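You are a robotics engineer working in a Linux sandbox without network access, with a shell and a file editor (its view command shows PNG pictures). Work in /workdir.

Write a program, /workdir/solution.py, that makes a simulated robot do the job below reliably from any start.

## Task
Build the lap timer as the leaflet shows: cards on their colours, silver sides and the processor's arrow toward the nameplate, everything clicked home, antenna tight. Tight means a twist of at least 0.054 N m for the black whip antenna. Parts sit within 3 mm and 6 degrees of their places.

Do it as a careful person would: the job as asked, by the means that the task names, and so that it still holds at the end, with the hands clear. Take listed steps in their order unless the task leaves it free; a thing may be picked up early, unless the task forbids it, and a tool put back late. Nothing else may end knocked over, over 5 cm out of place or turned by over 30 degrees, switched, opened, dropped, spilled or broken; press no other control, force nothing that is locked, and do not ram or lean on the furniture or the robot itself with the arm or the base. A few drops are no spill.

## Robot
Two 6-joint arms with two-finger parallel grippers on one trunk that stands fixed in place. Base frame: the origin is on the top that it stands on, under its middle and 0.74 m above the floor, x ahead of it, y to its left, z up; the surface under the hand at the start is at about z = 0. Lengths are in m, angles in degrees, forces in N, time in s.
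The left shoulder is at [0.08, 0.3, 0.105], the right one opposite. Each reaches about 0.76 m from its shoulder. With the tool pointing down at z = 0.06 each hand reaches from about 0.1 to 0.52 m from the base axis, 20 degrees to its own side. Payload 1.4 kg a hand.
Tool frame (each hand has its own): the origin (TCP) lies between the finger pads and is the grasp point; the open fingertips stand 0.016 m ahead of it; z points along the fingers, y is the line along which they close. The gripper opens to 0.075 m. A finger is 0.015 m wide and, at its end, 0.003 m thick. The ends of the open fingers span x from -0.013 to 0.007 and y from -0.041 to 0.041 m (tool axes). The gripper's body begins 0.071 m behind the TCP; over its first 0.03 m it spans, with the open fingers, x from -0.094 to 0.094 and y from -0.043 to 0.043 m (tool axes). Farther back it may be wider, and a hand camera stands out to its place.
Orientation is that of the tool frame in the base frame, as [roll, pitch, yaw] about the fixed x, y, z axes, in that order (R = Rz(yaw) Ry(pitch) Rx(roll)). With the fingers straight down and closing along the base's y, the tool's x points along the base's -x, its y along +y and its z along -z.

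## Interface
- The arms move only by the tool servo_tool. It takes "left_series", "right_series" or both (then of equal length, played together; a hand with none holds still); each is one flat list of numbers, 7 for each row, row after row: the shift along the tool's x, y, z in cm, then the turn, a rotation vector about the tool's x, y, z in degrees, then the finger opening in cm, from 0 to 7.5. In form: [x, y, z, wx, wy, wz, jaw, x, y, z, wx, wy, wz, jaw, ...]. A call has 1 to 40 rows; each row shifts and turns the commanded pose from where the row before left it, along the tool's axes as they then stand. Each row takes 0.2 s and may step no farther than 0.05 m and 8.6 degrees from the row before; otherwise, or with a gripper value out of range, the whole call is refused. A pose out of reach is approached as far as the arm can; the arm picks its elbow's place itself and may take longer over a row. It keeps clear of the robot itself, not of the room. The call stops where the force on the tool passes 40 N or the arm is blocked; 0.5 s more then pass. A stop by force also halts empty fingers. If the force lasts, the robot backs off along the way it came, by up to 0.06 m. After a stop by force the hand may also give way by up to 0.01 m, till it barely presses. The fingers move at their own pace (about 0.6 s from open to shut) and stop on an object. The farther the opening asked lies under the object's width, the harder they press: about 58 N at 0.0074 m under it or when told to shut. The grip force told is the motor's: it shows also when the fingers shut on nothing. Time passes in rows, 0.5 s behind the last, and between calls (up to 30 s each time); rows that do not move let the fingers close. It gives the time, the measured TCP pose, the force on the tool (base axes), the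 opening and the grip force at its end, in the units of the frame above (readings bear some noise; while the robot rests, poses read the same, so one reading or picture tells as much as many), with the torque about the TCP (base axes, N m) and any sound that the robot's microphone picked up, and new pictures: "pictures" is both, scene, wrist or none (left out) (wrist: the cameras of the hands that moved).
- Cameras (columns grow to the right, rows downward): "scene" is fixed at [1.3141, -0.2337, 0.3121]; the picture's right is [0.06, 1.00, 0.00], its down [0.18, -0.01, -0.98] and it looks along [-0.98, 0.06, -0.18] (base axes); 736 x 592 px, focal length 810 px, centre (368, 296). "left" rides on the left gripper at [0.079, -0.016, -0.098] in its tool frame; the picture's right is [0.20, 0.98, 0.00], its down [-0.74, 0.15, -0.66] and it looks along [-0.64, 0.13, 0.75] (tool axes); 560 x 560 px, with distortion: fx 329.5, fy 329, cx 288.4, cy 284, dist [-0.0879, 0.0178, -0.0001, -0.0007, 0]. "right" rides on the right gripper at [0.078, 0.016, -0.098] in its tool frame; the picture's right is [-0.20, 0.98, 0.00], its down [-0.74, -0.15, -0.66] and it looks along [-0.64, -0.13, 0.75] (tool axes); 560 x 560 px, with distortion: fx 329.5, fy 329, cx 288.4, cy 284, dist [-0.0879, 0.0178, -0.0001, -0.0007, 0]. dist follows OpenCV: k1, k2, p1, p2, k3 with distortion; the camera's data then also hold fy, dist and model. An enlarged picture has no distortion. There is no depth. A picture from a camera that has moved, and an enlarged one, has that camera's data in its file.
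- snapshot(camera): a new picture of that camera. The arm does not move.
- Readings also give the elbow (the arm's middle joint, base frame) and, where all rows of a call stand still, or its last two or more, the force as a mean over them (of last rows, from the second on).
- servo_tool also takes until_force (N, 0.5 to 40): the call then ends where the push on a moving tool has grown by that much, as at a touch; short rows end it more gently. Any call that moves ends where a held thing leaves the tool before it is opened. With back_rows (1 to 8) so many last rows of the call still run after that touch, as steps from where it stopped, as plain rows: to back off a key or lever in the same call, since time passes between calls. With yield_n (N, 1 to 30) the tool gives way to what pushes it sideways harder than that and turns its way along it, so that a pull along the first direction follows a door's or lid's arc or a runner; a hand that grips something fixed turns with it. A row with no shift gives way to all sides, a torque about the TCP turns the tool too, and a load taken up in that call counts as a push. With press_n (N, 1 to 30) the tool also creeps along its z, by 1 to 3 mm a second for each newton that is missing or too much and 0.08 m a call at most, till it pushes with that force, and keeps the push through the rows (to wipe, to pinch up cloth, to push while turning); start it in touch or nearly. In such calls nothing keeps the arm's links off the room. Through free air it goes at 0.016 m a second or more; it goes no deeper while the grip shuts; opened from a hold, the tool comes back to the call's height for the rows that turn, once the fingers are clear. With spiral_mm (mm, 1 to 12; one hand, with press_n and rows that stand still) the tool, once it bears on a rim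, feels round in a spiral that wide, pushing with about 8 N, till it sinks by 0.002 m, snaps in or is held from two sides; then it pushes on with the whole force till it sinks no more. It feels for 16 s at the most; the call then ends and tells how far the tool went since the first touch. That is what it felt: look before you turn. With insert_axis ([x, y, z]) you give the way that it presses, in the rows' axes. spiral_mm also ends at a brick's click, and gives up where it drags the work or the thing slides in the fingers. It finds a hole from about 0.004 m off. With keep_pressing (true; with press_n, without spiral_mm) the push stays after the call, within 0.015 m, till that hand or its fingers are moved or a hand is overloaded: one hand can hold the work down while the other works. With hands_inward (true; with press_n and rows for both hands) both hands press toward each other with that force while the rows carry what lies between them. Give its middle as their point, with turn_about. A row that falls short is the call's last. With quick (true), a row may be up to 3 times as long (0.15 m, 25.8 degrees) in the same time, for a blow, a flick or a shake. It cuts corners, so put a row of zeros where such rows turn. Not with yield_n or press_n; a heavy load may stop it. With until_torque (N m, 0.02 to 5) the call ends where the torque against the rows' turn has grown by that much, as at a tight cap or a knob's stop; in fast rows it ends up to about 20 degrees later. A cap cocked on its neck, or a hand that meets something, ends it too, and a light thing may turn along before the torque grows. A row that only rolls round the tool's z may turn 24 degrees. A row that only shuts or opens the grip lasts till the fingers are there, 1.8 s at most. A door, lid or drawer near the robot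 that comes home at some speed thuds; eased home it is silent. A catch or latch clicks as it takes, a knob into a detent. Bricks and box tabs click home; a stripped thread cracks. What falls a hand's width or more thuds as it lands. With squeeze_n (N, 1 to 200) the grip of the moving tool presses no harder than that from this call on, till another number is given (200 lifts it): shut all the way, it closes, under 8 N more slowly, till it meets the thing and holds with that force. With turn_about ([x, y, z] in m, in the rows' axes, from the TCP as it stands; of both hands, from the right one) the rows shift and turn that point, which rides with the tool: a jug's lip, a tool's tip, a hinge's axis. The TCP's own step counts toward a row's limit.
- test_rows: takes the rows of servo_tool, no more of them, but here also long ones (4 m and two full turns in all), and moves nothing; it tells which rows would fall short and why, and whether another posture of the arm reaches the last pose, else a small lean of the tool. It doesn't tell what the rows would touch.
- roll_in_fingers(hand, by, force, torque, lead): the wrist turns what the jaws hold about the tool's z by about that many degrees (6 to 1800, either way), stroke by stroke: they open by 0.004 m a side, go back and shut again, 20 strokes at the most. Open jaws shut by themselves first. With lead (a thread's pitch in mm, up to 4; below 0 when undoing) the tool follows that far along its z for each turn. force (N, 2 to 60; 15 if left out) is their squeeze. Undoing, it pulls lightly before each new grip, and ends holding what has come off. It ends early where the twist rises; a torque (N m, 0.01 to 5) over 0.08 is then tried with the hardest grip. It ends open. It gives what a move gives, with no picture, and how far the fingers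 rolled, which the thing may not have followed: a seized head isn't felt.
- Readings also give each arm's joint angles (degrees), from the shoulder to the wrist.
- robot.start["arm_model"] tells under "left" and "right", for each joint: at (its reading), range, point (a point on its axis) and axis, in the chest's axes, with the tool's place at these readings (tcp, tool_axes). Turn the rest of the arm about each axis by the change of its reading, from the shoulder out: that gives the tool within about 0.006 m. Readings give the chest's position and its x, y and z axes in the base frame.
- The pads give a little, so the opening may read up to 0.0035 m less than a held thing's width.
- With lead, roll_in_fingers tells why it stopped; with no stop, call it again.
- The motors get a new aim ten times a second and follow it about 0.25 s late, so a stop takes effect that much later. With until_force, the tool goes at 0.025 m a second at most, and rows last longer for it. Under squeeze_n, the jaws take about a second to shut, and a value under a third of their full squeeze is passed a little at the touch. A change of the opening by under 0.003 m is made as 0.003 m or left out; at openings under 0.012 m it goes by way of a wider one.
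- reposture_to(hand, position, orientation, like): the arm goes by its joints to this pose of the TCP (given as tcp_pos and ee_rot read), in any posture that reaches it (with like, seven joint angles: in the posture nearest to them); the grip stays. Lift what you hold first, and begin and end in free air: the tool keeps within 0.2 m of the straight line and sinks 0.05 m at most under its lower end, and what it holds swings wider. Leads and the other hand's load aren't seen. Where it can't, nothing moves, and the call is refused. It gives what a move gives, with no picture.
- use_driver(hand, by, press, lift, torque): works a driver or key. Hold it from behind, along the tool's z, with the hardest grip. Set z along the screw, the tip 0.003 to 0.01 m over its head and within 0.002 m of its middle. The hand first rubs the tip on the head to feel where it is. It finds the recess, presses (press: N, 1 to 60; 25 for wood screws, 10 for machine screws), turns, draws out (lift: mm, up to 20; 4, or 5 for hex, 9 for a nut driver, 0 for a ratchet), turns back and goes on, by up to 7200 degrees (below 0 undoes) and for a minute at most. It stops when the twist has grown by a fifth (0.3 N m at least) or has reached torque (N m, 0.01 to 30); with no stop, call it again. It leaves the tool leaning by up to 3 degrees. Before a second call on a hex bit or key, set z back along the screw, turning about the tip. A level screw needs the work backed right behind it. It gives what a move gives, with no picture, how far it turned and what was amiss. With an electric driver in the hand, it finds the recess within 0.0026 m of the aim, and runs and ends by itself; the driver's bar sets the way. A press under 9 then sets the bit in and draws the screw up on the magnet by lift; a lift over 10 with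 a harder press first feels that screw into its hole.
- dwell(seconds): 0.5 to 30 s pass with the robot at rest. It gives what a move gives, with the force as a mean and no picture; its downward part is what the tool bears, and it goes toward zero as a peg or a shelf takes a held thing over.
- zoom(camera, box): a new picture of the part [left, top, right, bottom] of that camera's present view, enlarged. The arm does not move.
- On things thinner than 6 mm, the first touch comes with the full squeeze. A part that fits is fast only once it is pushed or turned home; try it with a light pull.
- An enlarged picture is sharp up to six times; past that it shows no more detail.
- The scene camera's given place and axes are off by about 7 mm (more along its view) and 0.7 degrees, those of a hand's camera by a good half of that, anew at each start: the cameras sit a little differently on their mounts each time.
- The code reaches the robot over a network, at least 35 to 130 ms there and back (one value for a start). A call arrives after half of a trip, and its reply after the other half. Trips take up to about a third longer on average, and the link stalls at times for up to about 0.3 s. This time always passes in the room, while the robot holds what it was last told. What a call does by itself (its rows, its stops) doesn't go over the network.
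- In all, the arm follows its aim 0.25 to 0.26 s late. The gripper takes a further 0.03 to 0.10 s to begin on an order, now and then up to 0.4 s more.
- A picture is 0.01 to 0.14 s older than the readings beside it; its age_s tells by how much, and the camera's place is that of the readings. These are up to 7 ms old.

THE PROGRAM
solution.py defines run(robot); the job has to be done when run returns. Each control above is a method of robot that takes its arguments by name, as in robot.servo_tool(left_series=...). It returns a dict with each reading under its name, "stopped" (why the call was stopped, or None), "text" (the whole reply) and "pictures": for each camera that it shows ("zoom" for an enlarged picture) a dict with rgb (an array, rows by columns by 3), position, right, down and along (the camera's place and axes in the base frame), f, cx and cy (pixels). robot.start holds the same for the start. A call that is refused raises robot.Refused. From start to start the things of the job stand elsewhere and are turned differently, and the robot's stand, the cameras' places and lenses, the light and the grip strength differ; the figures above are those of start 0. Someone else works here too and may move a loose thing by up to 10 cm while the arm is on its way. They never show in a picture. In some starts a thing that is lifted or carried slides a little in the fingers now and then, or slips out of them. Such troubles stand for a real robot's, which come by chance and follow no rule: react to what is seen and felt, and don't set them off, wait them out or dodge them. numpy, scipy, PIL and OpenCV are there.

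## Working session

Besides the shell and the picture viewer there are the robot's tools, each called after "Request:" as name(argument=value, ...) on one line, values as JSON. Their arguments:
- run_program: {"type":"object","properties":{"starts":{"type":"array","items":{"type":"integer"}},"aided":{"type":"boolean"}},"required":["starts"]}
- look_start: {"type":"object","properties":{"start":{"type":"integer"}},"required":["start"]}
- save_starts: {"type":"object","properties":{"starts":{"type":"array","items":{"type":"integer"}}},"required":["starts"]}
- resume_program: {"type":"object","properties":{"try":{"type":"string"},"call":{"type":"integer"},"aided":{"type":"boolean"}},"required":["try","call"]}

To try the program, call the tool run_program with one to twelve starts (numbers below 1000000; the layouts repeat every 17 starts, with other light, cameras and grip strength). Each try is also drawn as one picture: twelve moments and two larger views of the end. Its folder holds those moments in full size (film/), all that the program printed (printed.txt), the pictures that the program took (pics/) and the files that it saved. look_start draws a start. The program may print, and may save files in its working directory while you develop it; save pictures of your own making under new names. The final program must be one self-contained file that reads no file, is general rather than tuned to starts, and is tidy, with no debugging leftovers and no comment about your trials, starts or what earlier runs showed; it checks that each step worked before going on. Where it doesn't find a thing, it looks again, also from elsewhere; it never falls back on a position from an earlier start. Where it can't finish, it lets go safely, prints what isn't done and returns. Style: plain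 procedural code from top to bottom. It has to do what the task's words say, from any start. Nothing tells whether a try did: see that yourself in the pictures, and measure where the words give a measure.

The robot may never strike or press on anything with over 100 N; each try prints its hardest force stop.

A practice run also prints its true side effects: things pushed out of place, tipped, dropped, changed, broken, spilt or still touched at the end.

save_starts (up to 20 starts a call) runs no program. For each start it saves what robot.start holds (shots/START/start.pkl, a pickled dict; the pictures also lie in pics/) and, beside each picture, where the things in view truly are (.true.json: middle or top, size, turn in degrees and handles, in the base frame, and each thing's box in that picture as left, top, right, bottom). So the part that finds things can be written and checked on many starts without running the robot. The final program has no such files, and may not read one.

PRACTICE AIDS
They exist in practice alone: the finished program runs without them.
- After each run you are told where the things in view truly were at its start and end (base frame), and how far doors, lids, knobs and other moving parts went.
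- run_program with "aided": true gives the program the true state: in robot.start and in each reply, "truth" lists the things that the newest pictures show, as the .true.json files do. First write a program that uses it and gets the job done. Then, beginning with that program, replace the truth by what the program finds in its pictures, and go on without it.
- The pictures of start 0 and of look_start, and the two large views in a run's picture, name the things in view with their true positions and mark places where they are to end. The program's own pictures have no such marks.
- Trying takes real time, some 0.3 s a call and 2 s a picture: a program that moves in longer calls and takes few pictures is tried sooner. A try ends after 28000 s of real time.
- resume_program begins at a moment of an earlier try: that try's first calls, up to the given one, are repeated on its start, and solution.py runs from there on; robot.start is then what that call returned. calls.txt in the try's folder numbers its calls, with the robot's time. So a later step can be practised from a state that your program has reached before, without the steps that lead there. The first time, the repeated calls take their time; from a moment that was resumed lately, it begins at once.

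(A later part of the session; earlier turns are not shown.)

View /workdir/pics/sheet0.png

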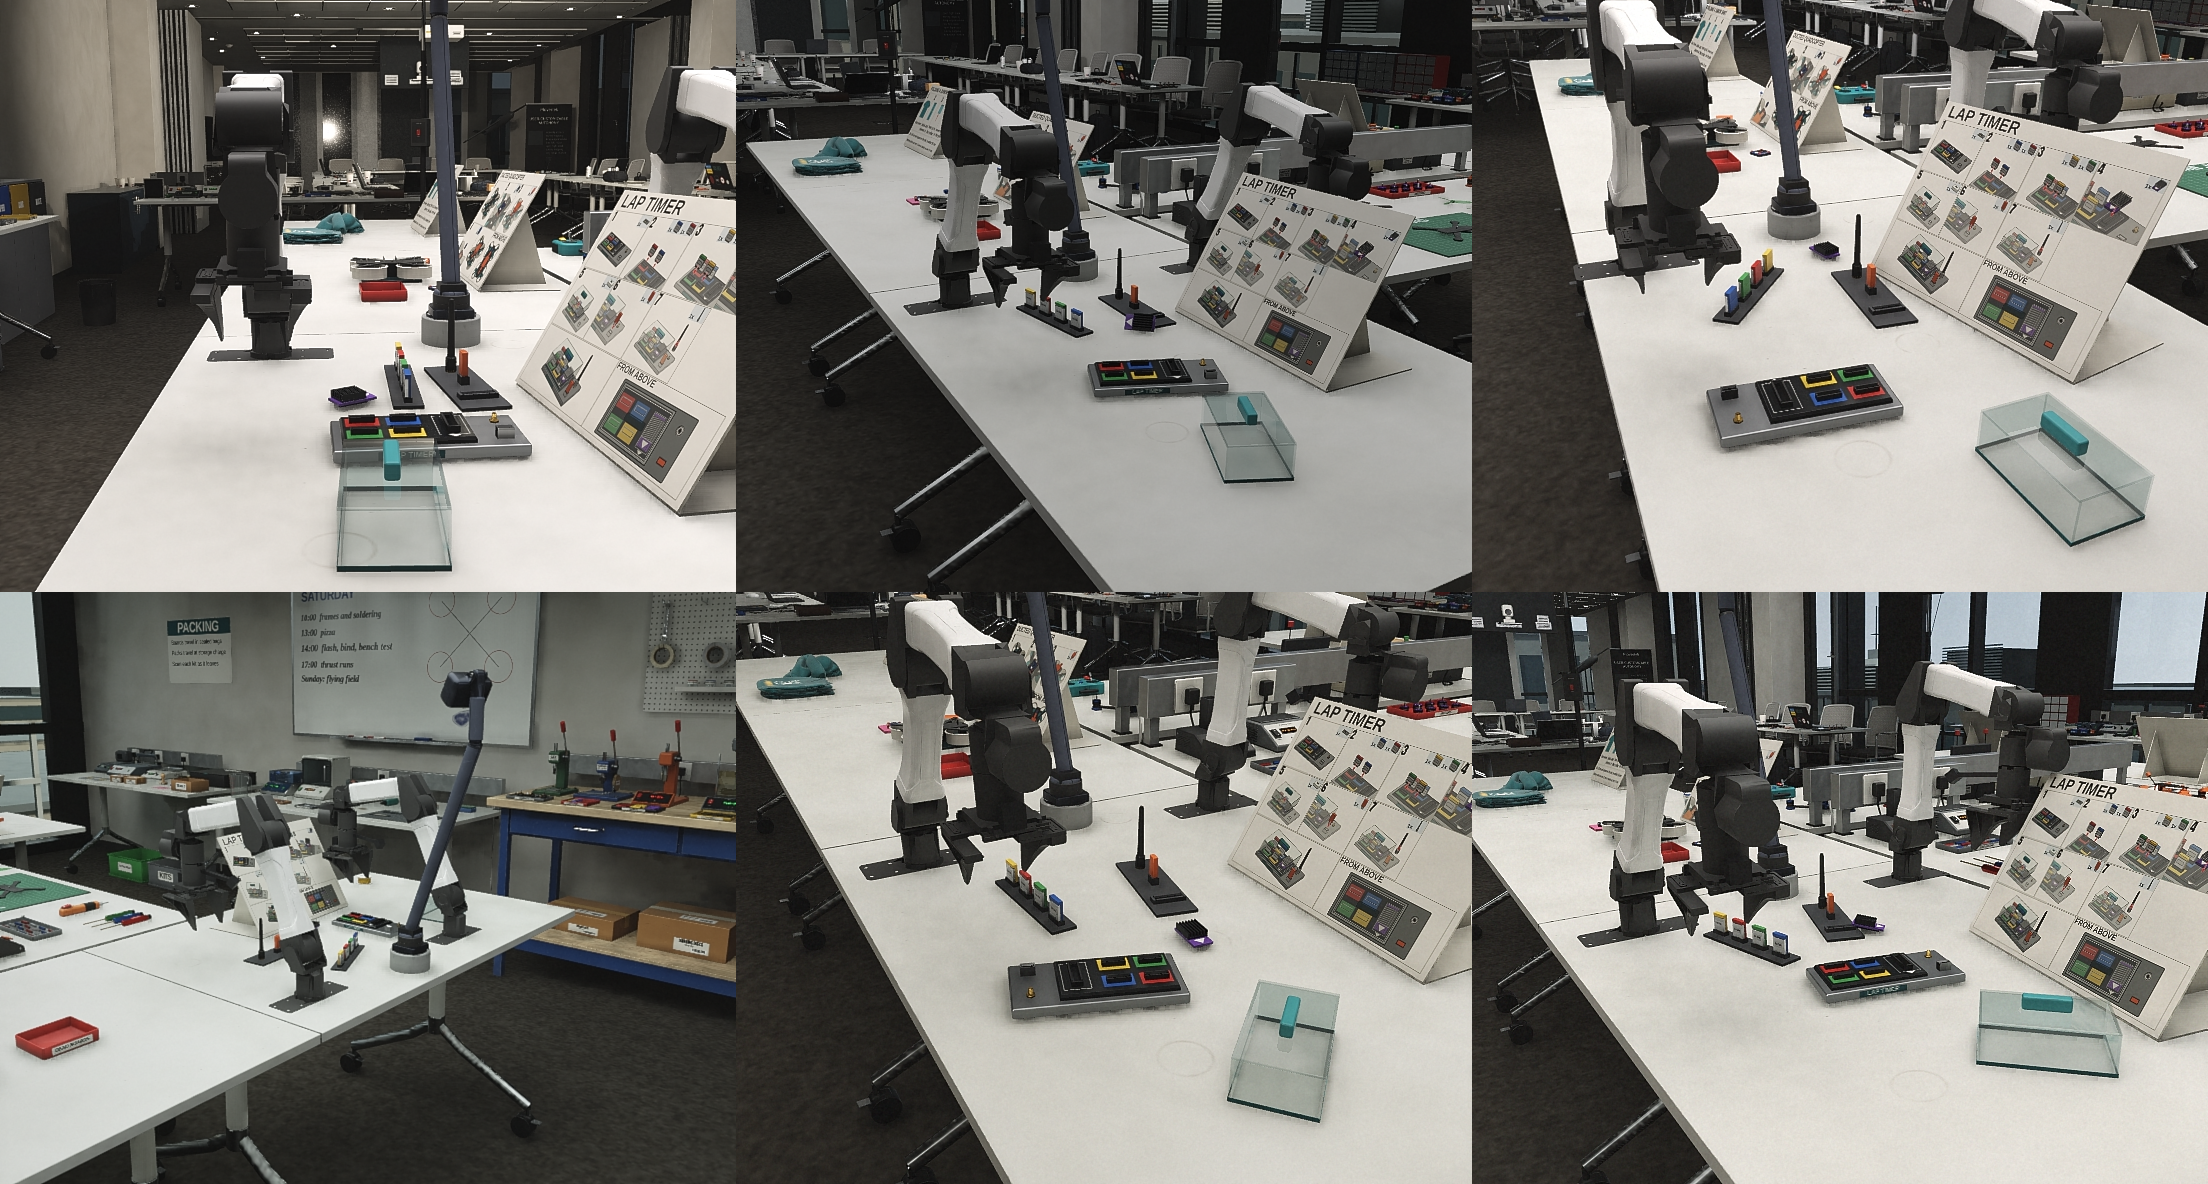

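View /workdir/pics/sheet6.png

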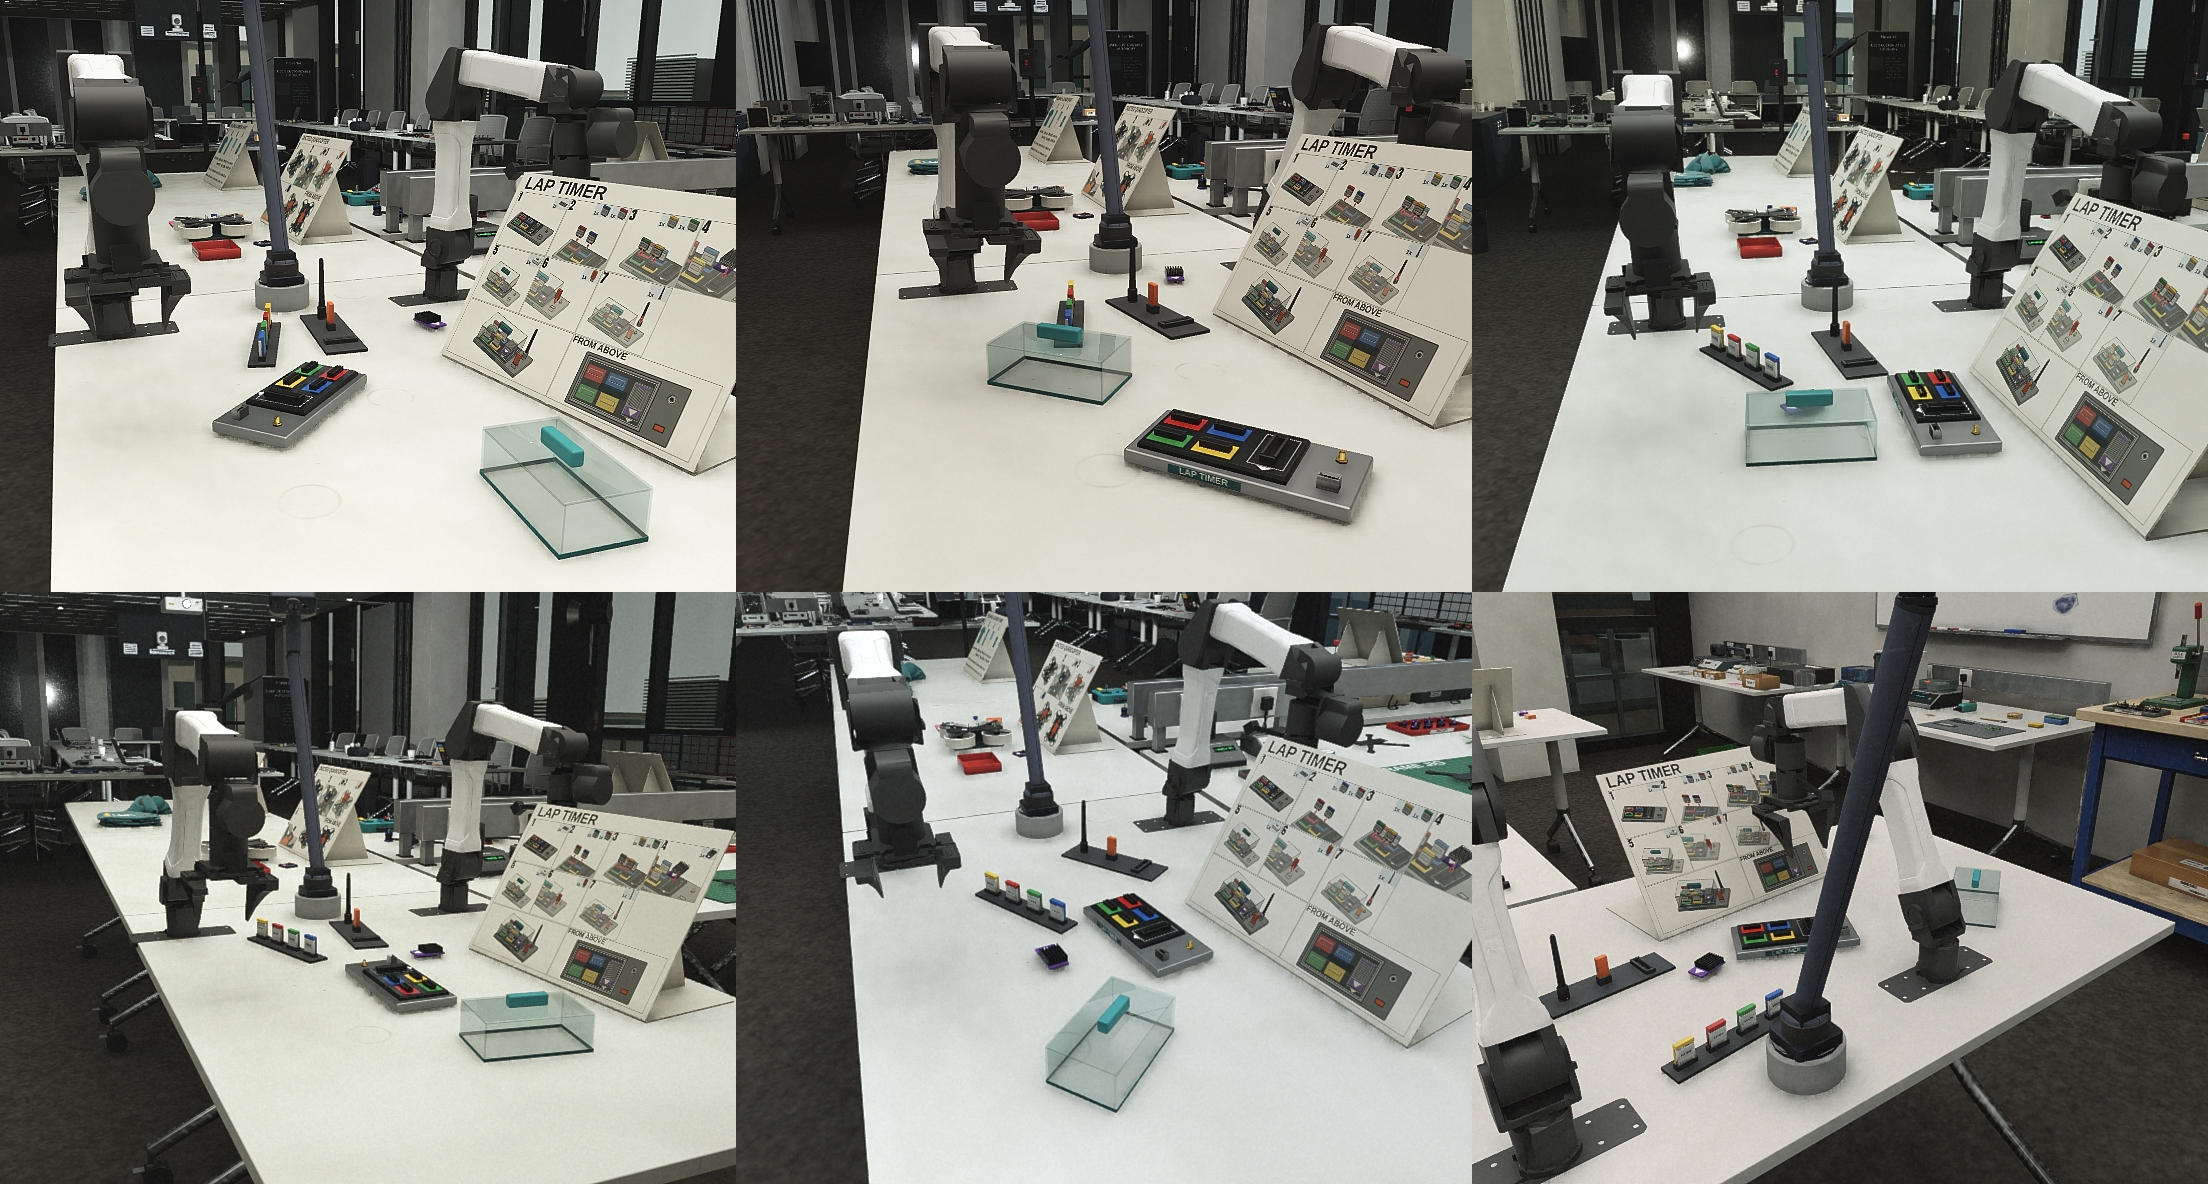

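View /workdir/pics/sheet12.png

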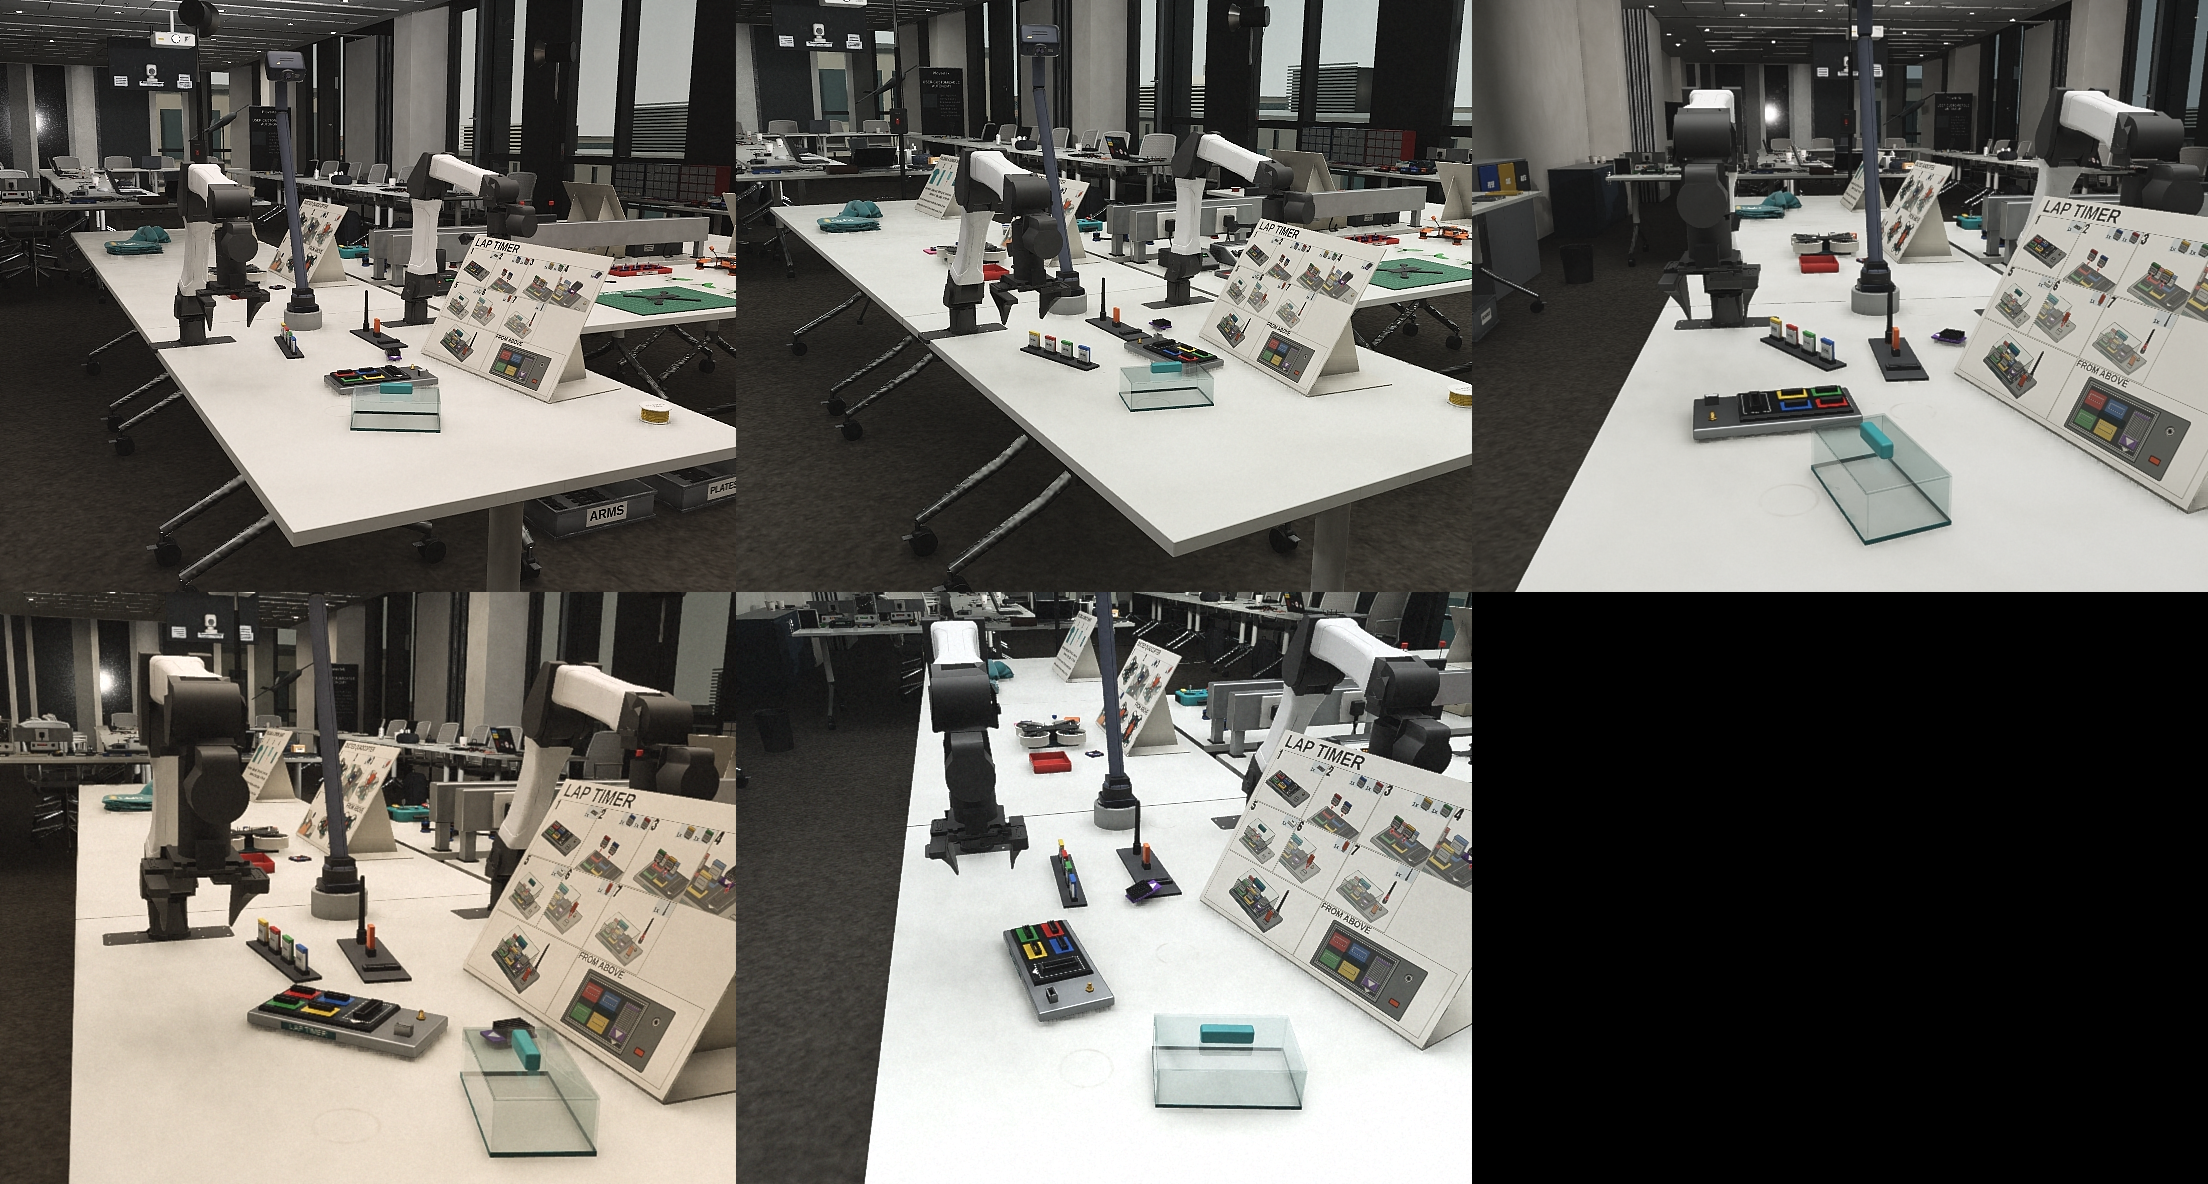

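```bash
cd /workdir; cat > solution.py <<'E'
def run(robot):
    for box in ([400,95,730,385],[450,125,600,245],[560,140,710,260],[420,180,570,300],[490,245,640,365],[405,215,525,315],[225,345,440,465],[495,385,690,555],[230,235,320,330],[330,205,450,335]):
        r = robot.zoom(camera="scene", box=box)
        p = r["pictures"]["zoom"]
        print({k:(v if k!='rgb' else v.shape) for k,v in p.items()})
    print(r["text"])
    print(r.keys())
    print(dir(robot))
E
```

```text
(no output)
```

Request:
run_program(starts=[2])

```text
start 2: the program ran to its end; ended at 1 s after 10 calls; force stops 0; side effects: none; picture: runs/003_start2/film.png
truly, at the start (base frame, m): timer base middle [0.556, -0.188, 0.015], turned -95.0 degrees; red receiver card middle [0.22, -0.141, 0.025], turned -38.0 degrees; blue receiver card middle [0.298, -0.203, 0.025], turned -38.0 degrees; green receiver card middle [0.259, -0.172, 0.025], turned -38.0 degrees; yellow receiver card middle [0.18, -0.11, 0.025], turned -38.0 degrees; purple processor board middle [0.131, 0.009, 0.01], turned -78.0 degrees; clear cover middle [0.771, 0.002, 0.035], turned -179.0 degrees; orange log stick middle [0.309, 0.014, 0.03], turned -4.0 degrees; black whip antenna middle [0.246, 0.019, 0.059], turned 87.0 degrees; leaflet middle [0.407, 0.19, 0.133], turned 12.0 degrees; receiver stand middle [0.239, -0.156, 0.007], turned -38.0 degrees; small parts stand middle [0.314, 0.014, 0.009], turned -4.0 degrees
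truly, at the end (base frame, m): timer base middle [0.556, -0.188, 0.015], turned -95.0 degrees; red receiver card middle [0.22, -0.141, 0.025], turned -38.0 degrees; blue receiver card middle [0.298, -0.203, 0.025], turned -38.0 degrees; green receiver card middle [0.259, -0.172, 0.025], turned -38.0 degrees; yellow receiver card middle [0.18, -0.11, 0.025], turned -38.0 degrees; purple processor board middle [0.131, 0.009, 0.01], turned -78.0 degrees; clear cover middle [0.771, 0.002, 0.035], turned -179.0 degrees; orange log stick middle [0.309, 0.014, 0.03], turned -4.0 degrees; black whip antenna middle [0.246, 0.019, 0.059], turned 87.0 degrees; leaflet middle [0.407, 0.19, 0.133], turned 12.0 degrees; receiver stand middle [0.239, -0.156, 0.007], turned -38.0 degrees; small parts stand middle [0.314, 0.014, 0.009], turned -4.0 degrees
8,  0.3343, -0.4257]), 'f': 3522.3, 'cx': -942.1, 'cy': 767.0, 'age_s': 0.108, 'rgb': (592, 736, 3)}
{'position': array([ 1.203 , -0.4284,  0.4839]), 'right': array([0.3694, 0.9293, 0.    ]), 'down': array([ 0.3956, -0.1573, -0.9048]), 'along': array([-0.8408,  0.3343, -0.4257]), 'f': 3522.3, 'cx': -255.1, 'cy': 570.8, 'age_s': 0.094, 'rgb': (592, 736, 3)}
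{'position': array([ 1.203 , -0.4284,  0.4839]), 'right': array([0.3694, 0.9293, 0.    ]), 'down': array([ 0.3956, -0.1573, -0.9048]), 'along': array([-0.8408,  0.3343, -0.4257]), 'f': 3522.3, 'cx': -598.6, 'cy': 251.8, 'age_s': 0.117, 'rgb': (592, 736, 3)}
{'position': array([ 1.203 , -0.4284,  0.4839]), 'right': array([0.3694, 0.9293, 0.    ]), 'down': array([ 0.3956, -0.1573, -0.9048]), 'along': array([-0.8408,  0.3343, -0.4257]), 'f': 4249.7, 'cx': -206.2, 'cy': 479.5, 'age_s': 0.084, 'rgb': (592, 736, 3)}
{'position': array([ 1.203 , -0.4284,  0.4839]), 'right': array([0.3694, 0.9293, 0.    ]), 'down': array([ 0.3956, -0.1573, -0.9048]), 'along': array([-0.8408,  0.3343, -0.4257]), 'f': 2457.4, 'cx': 489.5, 'cy': -77.1, 'age_s': 0.061, 'rgb': (592, 736, 3)}
{'position': array([ 1.203 , -0.4284,  0.4839]), 'right': array([0.3694, 0.9293, 0.    ]), 'down': array([ 0.3956, -0.1573, -0.9048]), 'along': array([-0.8408,  0.3343, -0.4257]), 'f': 2499.8, 'cx': -413.8, 'cy': -309.9, 'age_s': 0.094, 'rgb': (592, 736, 3)}
{'position': array([ 1.203 , -0.4284,  0.4839]), 'right': array([0.3694, 0.9293, 0.    ]), 'down': array([ 0.3956, -0.1573, -0.9048]), 'along': array([-0.8408,  0.3343, -0.4257]), 'f': 4473.4, 'cx': 947.5, 'cy': 380.1, 'age_s': 0.071, 'rgb': (592, 736, 3)}
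{'position': array([ 1.203 , -0.4284,  0.4839]), 'right': array([0.3694, 0.9293, 0.    ]), 'down': array([ 0.3956, -0.1573, -0.9048]), 'along': array([-0.8408,  0.3343, -0.4257]), 'f': 3269.0, 'cx': 267.8, 'cy': 414.4, 'age_s': 0.094, 'rgb': (592, 736, 3)}
4.55 times; it has an f, cx and cy of its own
dict_keys(['stopped', 'text', '4.55 times; it has an f, cx and cy of its own', 'pictures'])
['Refused', '__class__', '__delattr__', '__dict__', '__dir__', '__doc__', '__eq__', '__firstlineno__', '__format__', '__ge__', '__getattr__', '__getattribute__', '__getstate__', '__gt__', '__hash__', '__init__', '__init_subclass__', '__le__', '__lt__', '__module__', '__ne__', '__new__', '__reduce__', '__reduce_ex__', '__repr__', '__setattr__', '__sizeof__', '__static_attributes__', '__str__', '__subclasshook__', '__weakref__', '_answer', '_n', 'start']
```

```bash
cd /workdir; ls -R runs/003_start2; cat runs/003_start2/calls.txt; cat > mont.py <<'E'
import sys
from PIL import Image
out=sys.argv[1]; cols=int(sys.argv[2]); fs=sys.argv[3:]
ims=[Image.open(f).convert('RGB') for f in fs]
w=max(i.width for i in ims); h=max(i.height for i in ims)
rows=(len(ims)+cols-1)//cols
im=Image.new('RGB',(w*cols,h*rows))
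for k,i in enumerate(ims): im.paste(i,((k%cols)*w,(k//cols)*h))
if im.width>2000: im=im.resize((2000,int(im.height*2000/im.width)),Image.LANCZOS)
im.save(out)
E
cd runs/003_start2/pics; python3 /workdir/mont.py /workdir/pics/a.png 2 $(ls *zoom*.png | head -6);  python3 /workdir/mont.py /workdir/pics/b.png 2 $(ls *zoom*.png | tail -4)
```

```text
runs/003_start2:
calls.txt
film
film.png
pics
printed.txt
solution.py

runs/003_start2/film:
00_0s.png
01_0s.png
02_0s.png
03_0s.png
04_0s.png
05_0s.png
06_1s.png
07_1s.png
08_1s.png
09_1s.png
10_1s.png
11_1s.png

runs/003_start2/pics:
000_left.json
000_left.png
000_right.json
000_right.png
000_scene.json
000_scene.png
001_zoom.json
001_zoom.png
002_zoom.json
002_zoom.png
003_zoom.json
003_zoom.png
004_zoom.json
004_zoom.png
005_zoom.json
005_zoom.png
006_zoom.json
006_zoom.png
007_zoom.json
007_zoom.png
008_zoom.json
008_zoom.png
009_zoom.json
009_zoom.png
010_zoom.json
010_zoom.png
1 0.1 s zoom
2 0.2 s zoom
3 0.3 s zoom
4 0.4 s zoom
5 0.5 s zoom
6 0.6 s zoom
7 0.7 s zoom
8 0.8 s zoom
9 0.9 s zoom
10 1.0 s zoom
```

View /workdir/pics/a.png

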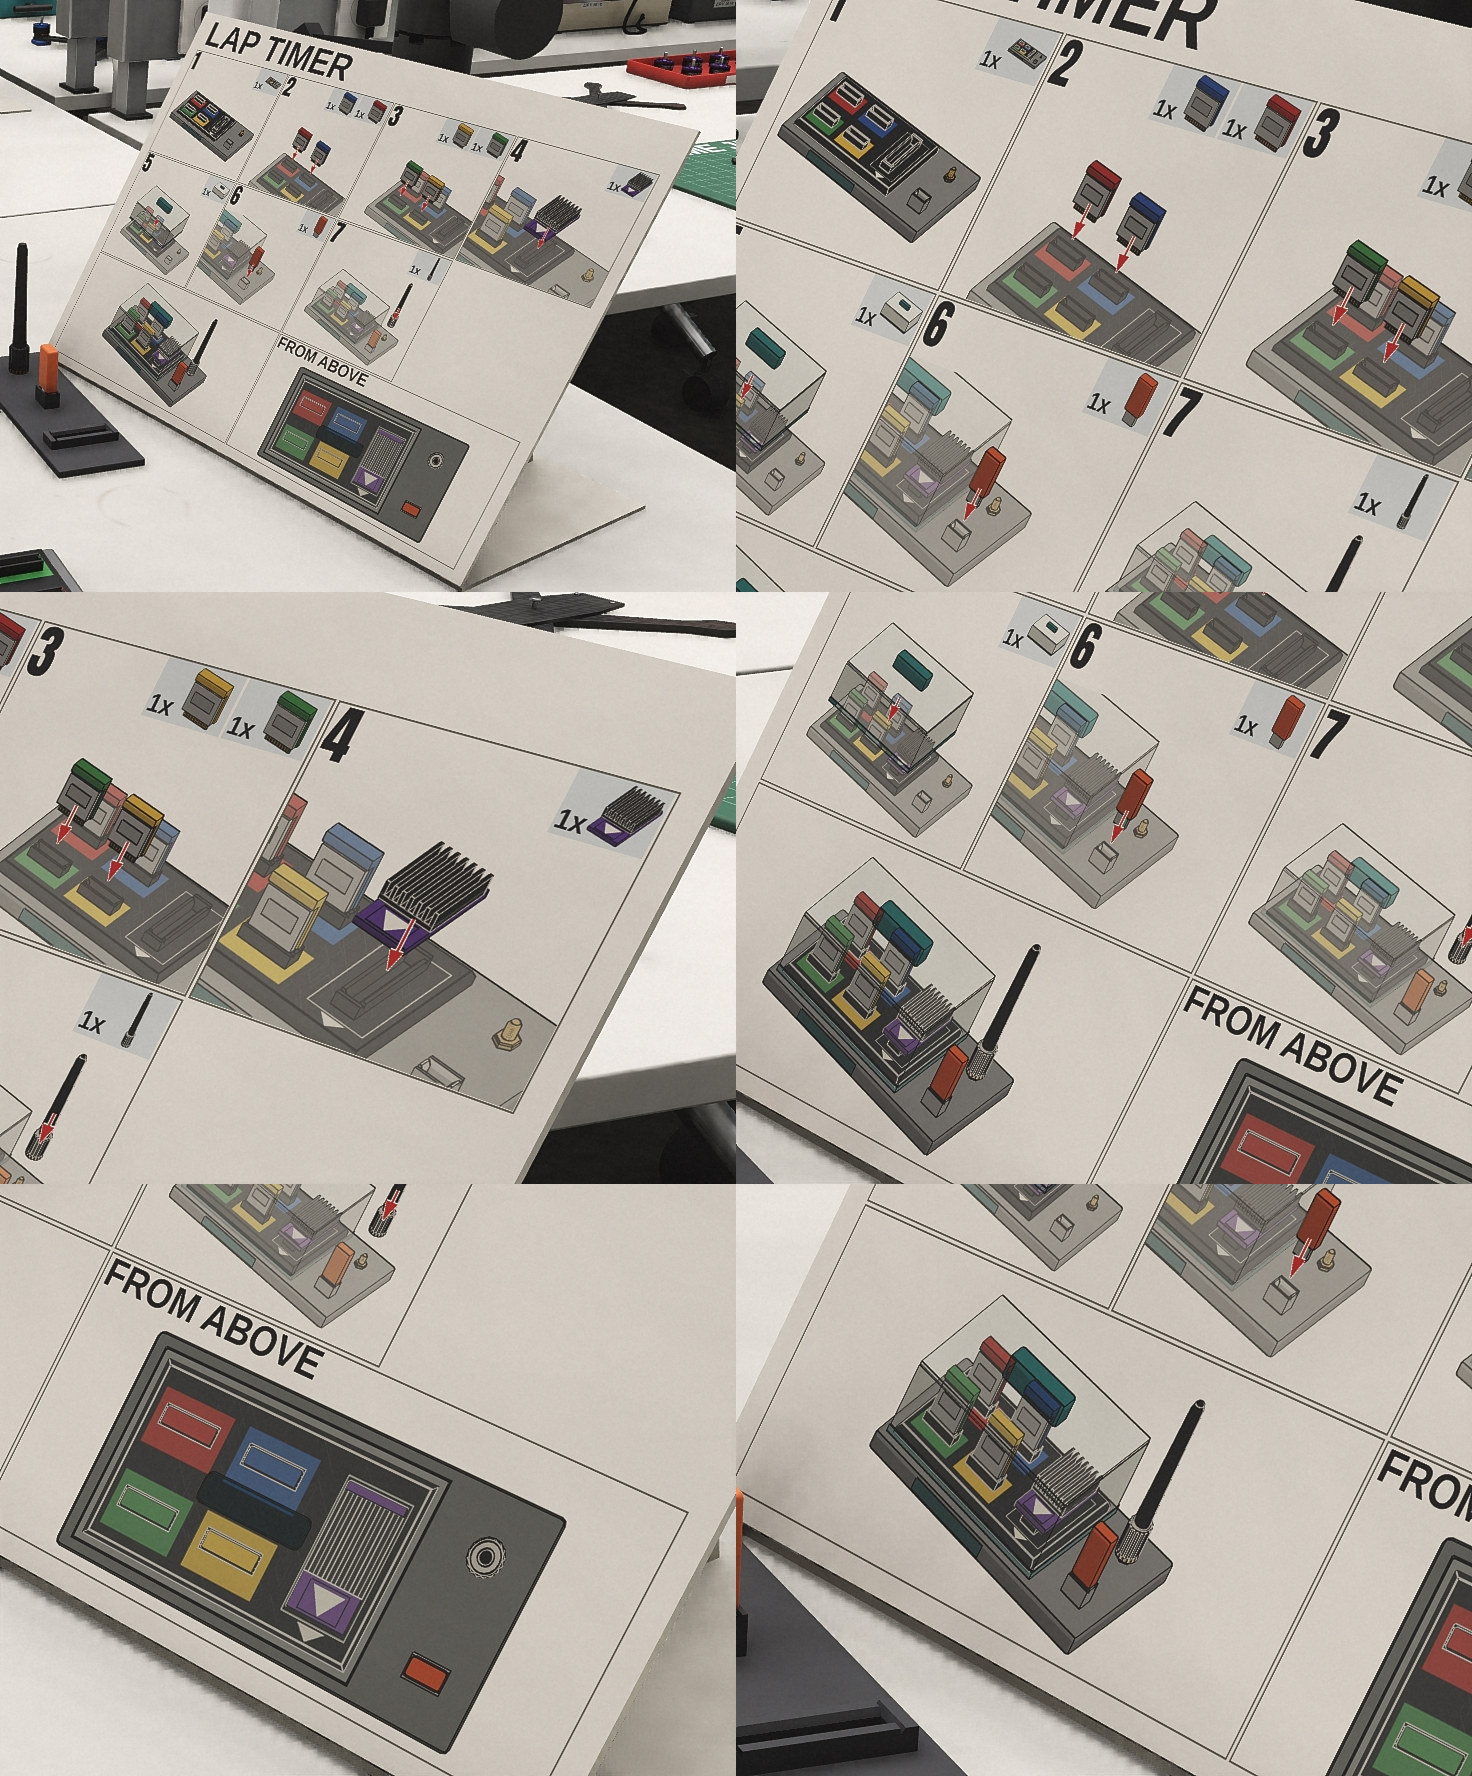

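View /workdir/pics/b.png

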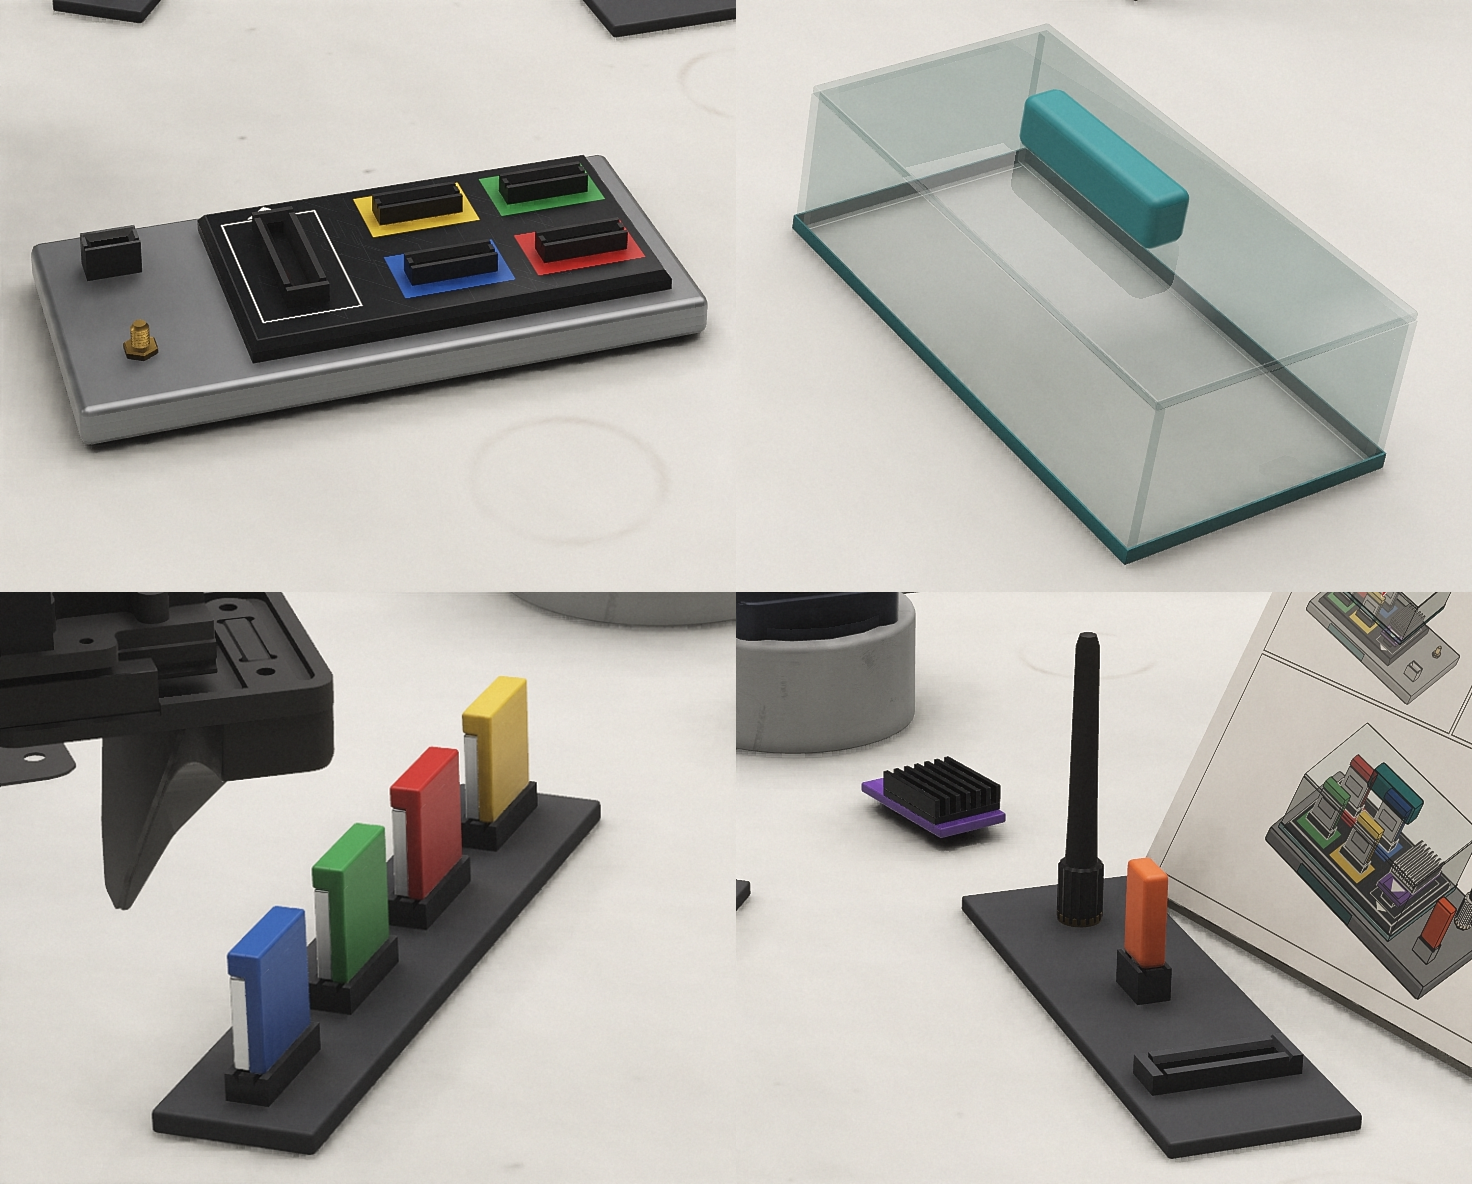

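```bash
cd /workdir; cat > solution.py <<'E'
import numpy as np, os, sys, time
from scipy.spatial.transform import Rotation as Rot
def show(tag,r):
    print(tag, r['time_s'], r['right_tcp_pos'], r['right_ee_rot'], r['right_contact_force'], r['right_joint angles'], r['right_finger_gap'], r['stopped'])
def run(robot):
    print(os.getcwd(), os.listdir('.'))
    show('start',robot.start)
    r=robot.servo_tool(right_series=[0,0,0,0,0,0,7.5]); print(r['text']); print(r.keys())
    for i in range(3):
        r=robot.servo_tool(right_series=[0,0,0,0,0,0,7.5]); show('zero',r)
    for i in range(6):
        r=robot.servo_tool(right_series=[0.1,0,0,0,0,0,7.5]); show('x+1',r)
    for i in range(6):
        r=robot.servo_tool(right_series=[-0.1,0,0,0,0,0,7.5]); show('x-1',r)
    for i in range(6):
        r=robot.servo_tool(right_series=[0,0.1,0,0,0,0,7.5]); show('y+1',r)
    for i in range(8):
        r=robot.servo_tool(right_series=[0,-0.1,0,0,0,0,7.5]); show('y-1',r)
    for i in range(6):
        r=robot.servo_tool(right_series=[0,0,0.1,0,0,0,7.5]); show('z+1',r)
    for i in range(8):
        r=robot.servo_tool(right_series=[0,0,-0.1,0,0,0,7.5]); show('z-1',r)
    r=robot.dwell(seconds=3); show('dwell',r)
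    box=[60,100,340,330]
    robot.zoom(camera='scene',box=box)
    robot.zoom(camera='right',box=[0,0,560,560])
    r=robot.servo_tool(right_series=[0,0,0,0,0,-15,7.5]*5); show('roll',r)
    robot.zoom(camera='scene',box=box)
    r=robot.servo_tool(right_series=[0,0,0,0,0,15,0]*12); show('roll',r)
    robot.zoom(camera='scene',box=box)
    robot.zoom(camera='right',box=[0,0,560,560])
    r=robot.test_rows(right_series=[0,0,0,0,0,-105,0, -30,0,0,0,0,0,0]); print(r)
E
```

```text
(no output)
```

Request:
run_program(starts=[2])

```text
start 2: the program ran to its end; ended at 44 s after 53 calls; force stops 0; side effects: none; picture: runs/004_start2/film.png
truly, at the start (base frame, m): timer base middle [0.556, -0.188, 0.015], turned -95.0 degrees; red receiver card middle [0.22, -0.141, 0.025], turned -38.0 degrees; blue receiver card middle [0.298, -0.203, 0.025], turned -38.0 degrees; green receiver card middle [0.259, -0.172, 0.025], turned -38.0 degrees; yellow receiver card middle [0.18, -0.11, 0.025], turned -38.0 degrees; purple processor board middle [0.131, 0.009, 0.01], turned -78.0 degrees; clear cover middle [0.771, 0.002, 0.035], turned -179.0 degrees; orange log stick middle [0.309, 0.014, 0.03], turned -4.0 degrees; black whip antenna middle [0.246, 0.019, 0.059], turned 87.0 degrees; leaflet middle [0.407, 0.19, 0.133], turned 12.0 degrees; receiver stand middle [0.239, -0.156, 0.007], turned -38.0 degrees; small parts stand middle [0.314, 0.014, 0.009], turned -4.0 degrees
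truly, at the end (base frame, m): timer base middle [0.556, -0.188, 0.015], turned -95.0 degrees; red receiver card middle [0.22, -0.141, 0.025], turned -38.0 degrees; blue receiver card middle [0.298, -0.203, 0.025], turned -38.0 degrees; green receiver card middle [0.259, -0.172, 0.025], turned -38.0 degrees; yellow receiver card middle [0.18, -0.11, 0.025], turned -38.0 degrees; purple processor board middle [0.131, 0.009, 0.01], turned -78.0 degrees; clear cover middle [0.771, 0.002, 0.035], turned -179.0 degrees; orange log stick middle [0.309, 0.014, 0.03], turned -4.0 degrees; black whip antenna middle [0.246, 0.019, 0.059], turned 87.0 degrees; leaflet middle [0.407, 0.19, 0.133], turned 12.0 degrees; receiver stand middle [0.239, -0.156, 0.007], turned -38.0 degrees; small parts stand middle [0.314, 0.014, 0.009], turned -4.0 degrees
, -0.2971, 0.119] [179.7, -1.9, -180.0] [0.0, 1.0, 0.4] [0.3, 26.4, 0.0, 73.7, 81.9, 89.7, 0.3] 0.075 None
z+1 25.5 [0.3975, -0.2972, 0.1188] [179.7, -1.8, -180.0] [0.1, 0.2, 0.4] [0.3, 26.4, 0.0, 73.8, 81.6, 89.7, 0.3] 0.075 None
z+1 26.2 [0.3966, -0.2973, 0.1174] [179.7, -2.0, -180.0] [-1.8, -0.4, 0.1] [0.2, 26.4, 0.0, 74.1, 81.5, 89.7, 0.3] 0.075 None
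z+1 27.1 [0.3972, -0.2979, 0.1165] [179.7, -1.9, 180.0] [0.8, 0.4, 1.3] [0.2, 26.4, 0.0, 74.3, 81.2, 89.7, 0.2] 0.075 None
z+1 27.9 [0.3974, -0.2977, 0.1152] [179.7, -1.9, 180.0] [4.9, -0.7, 1.8] [0.2, 26.4, 0.0, 74.6, 81.0, 89.7, 0.2] 0.075 None
z+1 28.7 [0.3965, -0.2977, 0.1131] [179.7, -2.1, -180.0] [1.8, 0.1, 0.7] [0.2, 26.4, 0.0, 75.2, 80.6, 89.7, 0.2] 0.075 None
z-1 29.4 [0.3963, -0.2979, 0.1131] [179.7, -2.2, -180.0] [-1.0, 0.1, -0.5] [0.2, 26.4, 0.0, 75.2, 80.7, 89.7, 0.2] 0.075 None
z-1 30.2 [0.3965, -0.2976, 0.1138] [179.7, -2.1, 180.0] [-1.4, 0.7, -0.2] [0.2, 26.4, 0.0, 74.9, 80.8, 89.7, 0.2] 0.075 None
z-1 31.0 [0.3971, -0.2975, 0.1151] [179.7, -2.0, -180.0] [-5.3, 0.8, -2.3] [0.3, 26.4, 0.0, 74.5, 81.0, 89.7, 0.2] 0.075 None
z-1 31.8 [0.3966, -0.2978, 0.116] [179.7, -2.0, -180.0] [-3.1, -0.1, -1.5] [0.2, 26.4, 0.0, 74.5, 81.2, 89.7, 0.2] 0.075 None
z-1 32.6 [0.397, -0.2978, 0.1172] [179.7, -2.0, -180.0] [-1.5, 0.2, -0.4] [0.2, 26.4, 0.0, 74.1, 81.4, 89.7, 0.2] 0.075 None
z-1 33.4 [0.3976, -0.2973, 0.1184] [179.7, -2.0, -180.0] [-6.2, -0.5, -3.3] [0.3, 26.6, 0.0, 73.6, 81.8, 89.7, 0.2] 0.075 None
z-1 34.2 [0.3968, -0.2981, 0.1193] [179.7, -2.1, -180.0] [-4.8, 0.5, -2.5] [0.2, 26.5, 0.0, 73.4, 82.1, 89.7, 0.2] 0.075 None
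z-1 35.0 [0.3967, -0.297, 0.12] [179.7, -2.1, -179.9] [-2.0, 0.7, -1.6] [0.4, 26.5, 0.0, 73.3, 82.2, 89.7, 0.3] 0.075 None
dwell 38.6 [0.3971, -0.2973, 0.1197] [179.7, -2.1, -179.9] [-2.1, 0.7, -0.7] [0.3, 26.5, 0.0, 73.3, 82.2, 89.7, 0.2] 0.075 None
roll 40.4 [0.3974, -0.2993, 0.1196] [177.5, -0.5, -105.2] [0.7, 0.6, -1.1] [6.8, 19.9, 0.0, 82.4, 80.1, 89.5, -68.0] 0.075 None
roll 43.5 [0.398, -0.2984, 0.1198] [-177.9, 0.2, 75.4] [7.1, 0.3, 1.5] [-7.2, 14.5, 0.0, 89.4, 78.2, 89.9, 97.4] 0.0 None
{'stopped': None, 'text': 'right hand would fall short: row 2 (row 2: joint 4 at its end (1 is at the shoulder); short by 0.261 m and 0.0 degrees; no clear posture reaches the last pose from here)', 'right hand would fall short': 'row 2 (row 2: joint 4 at its end (1 is at the shoulder); short by 0.261 m and 0.0 degrees; no clear posture reaches the last pose from here)', 'pictures': {}}
```

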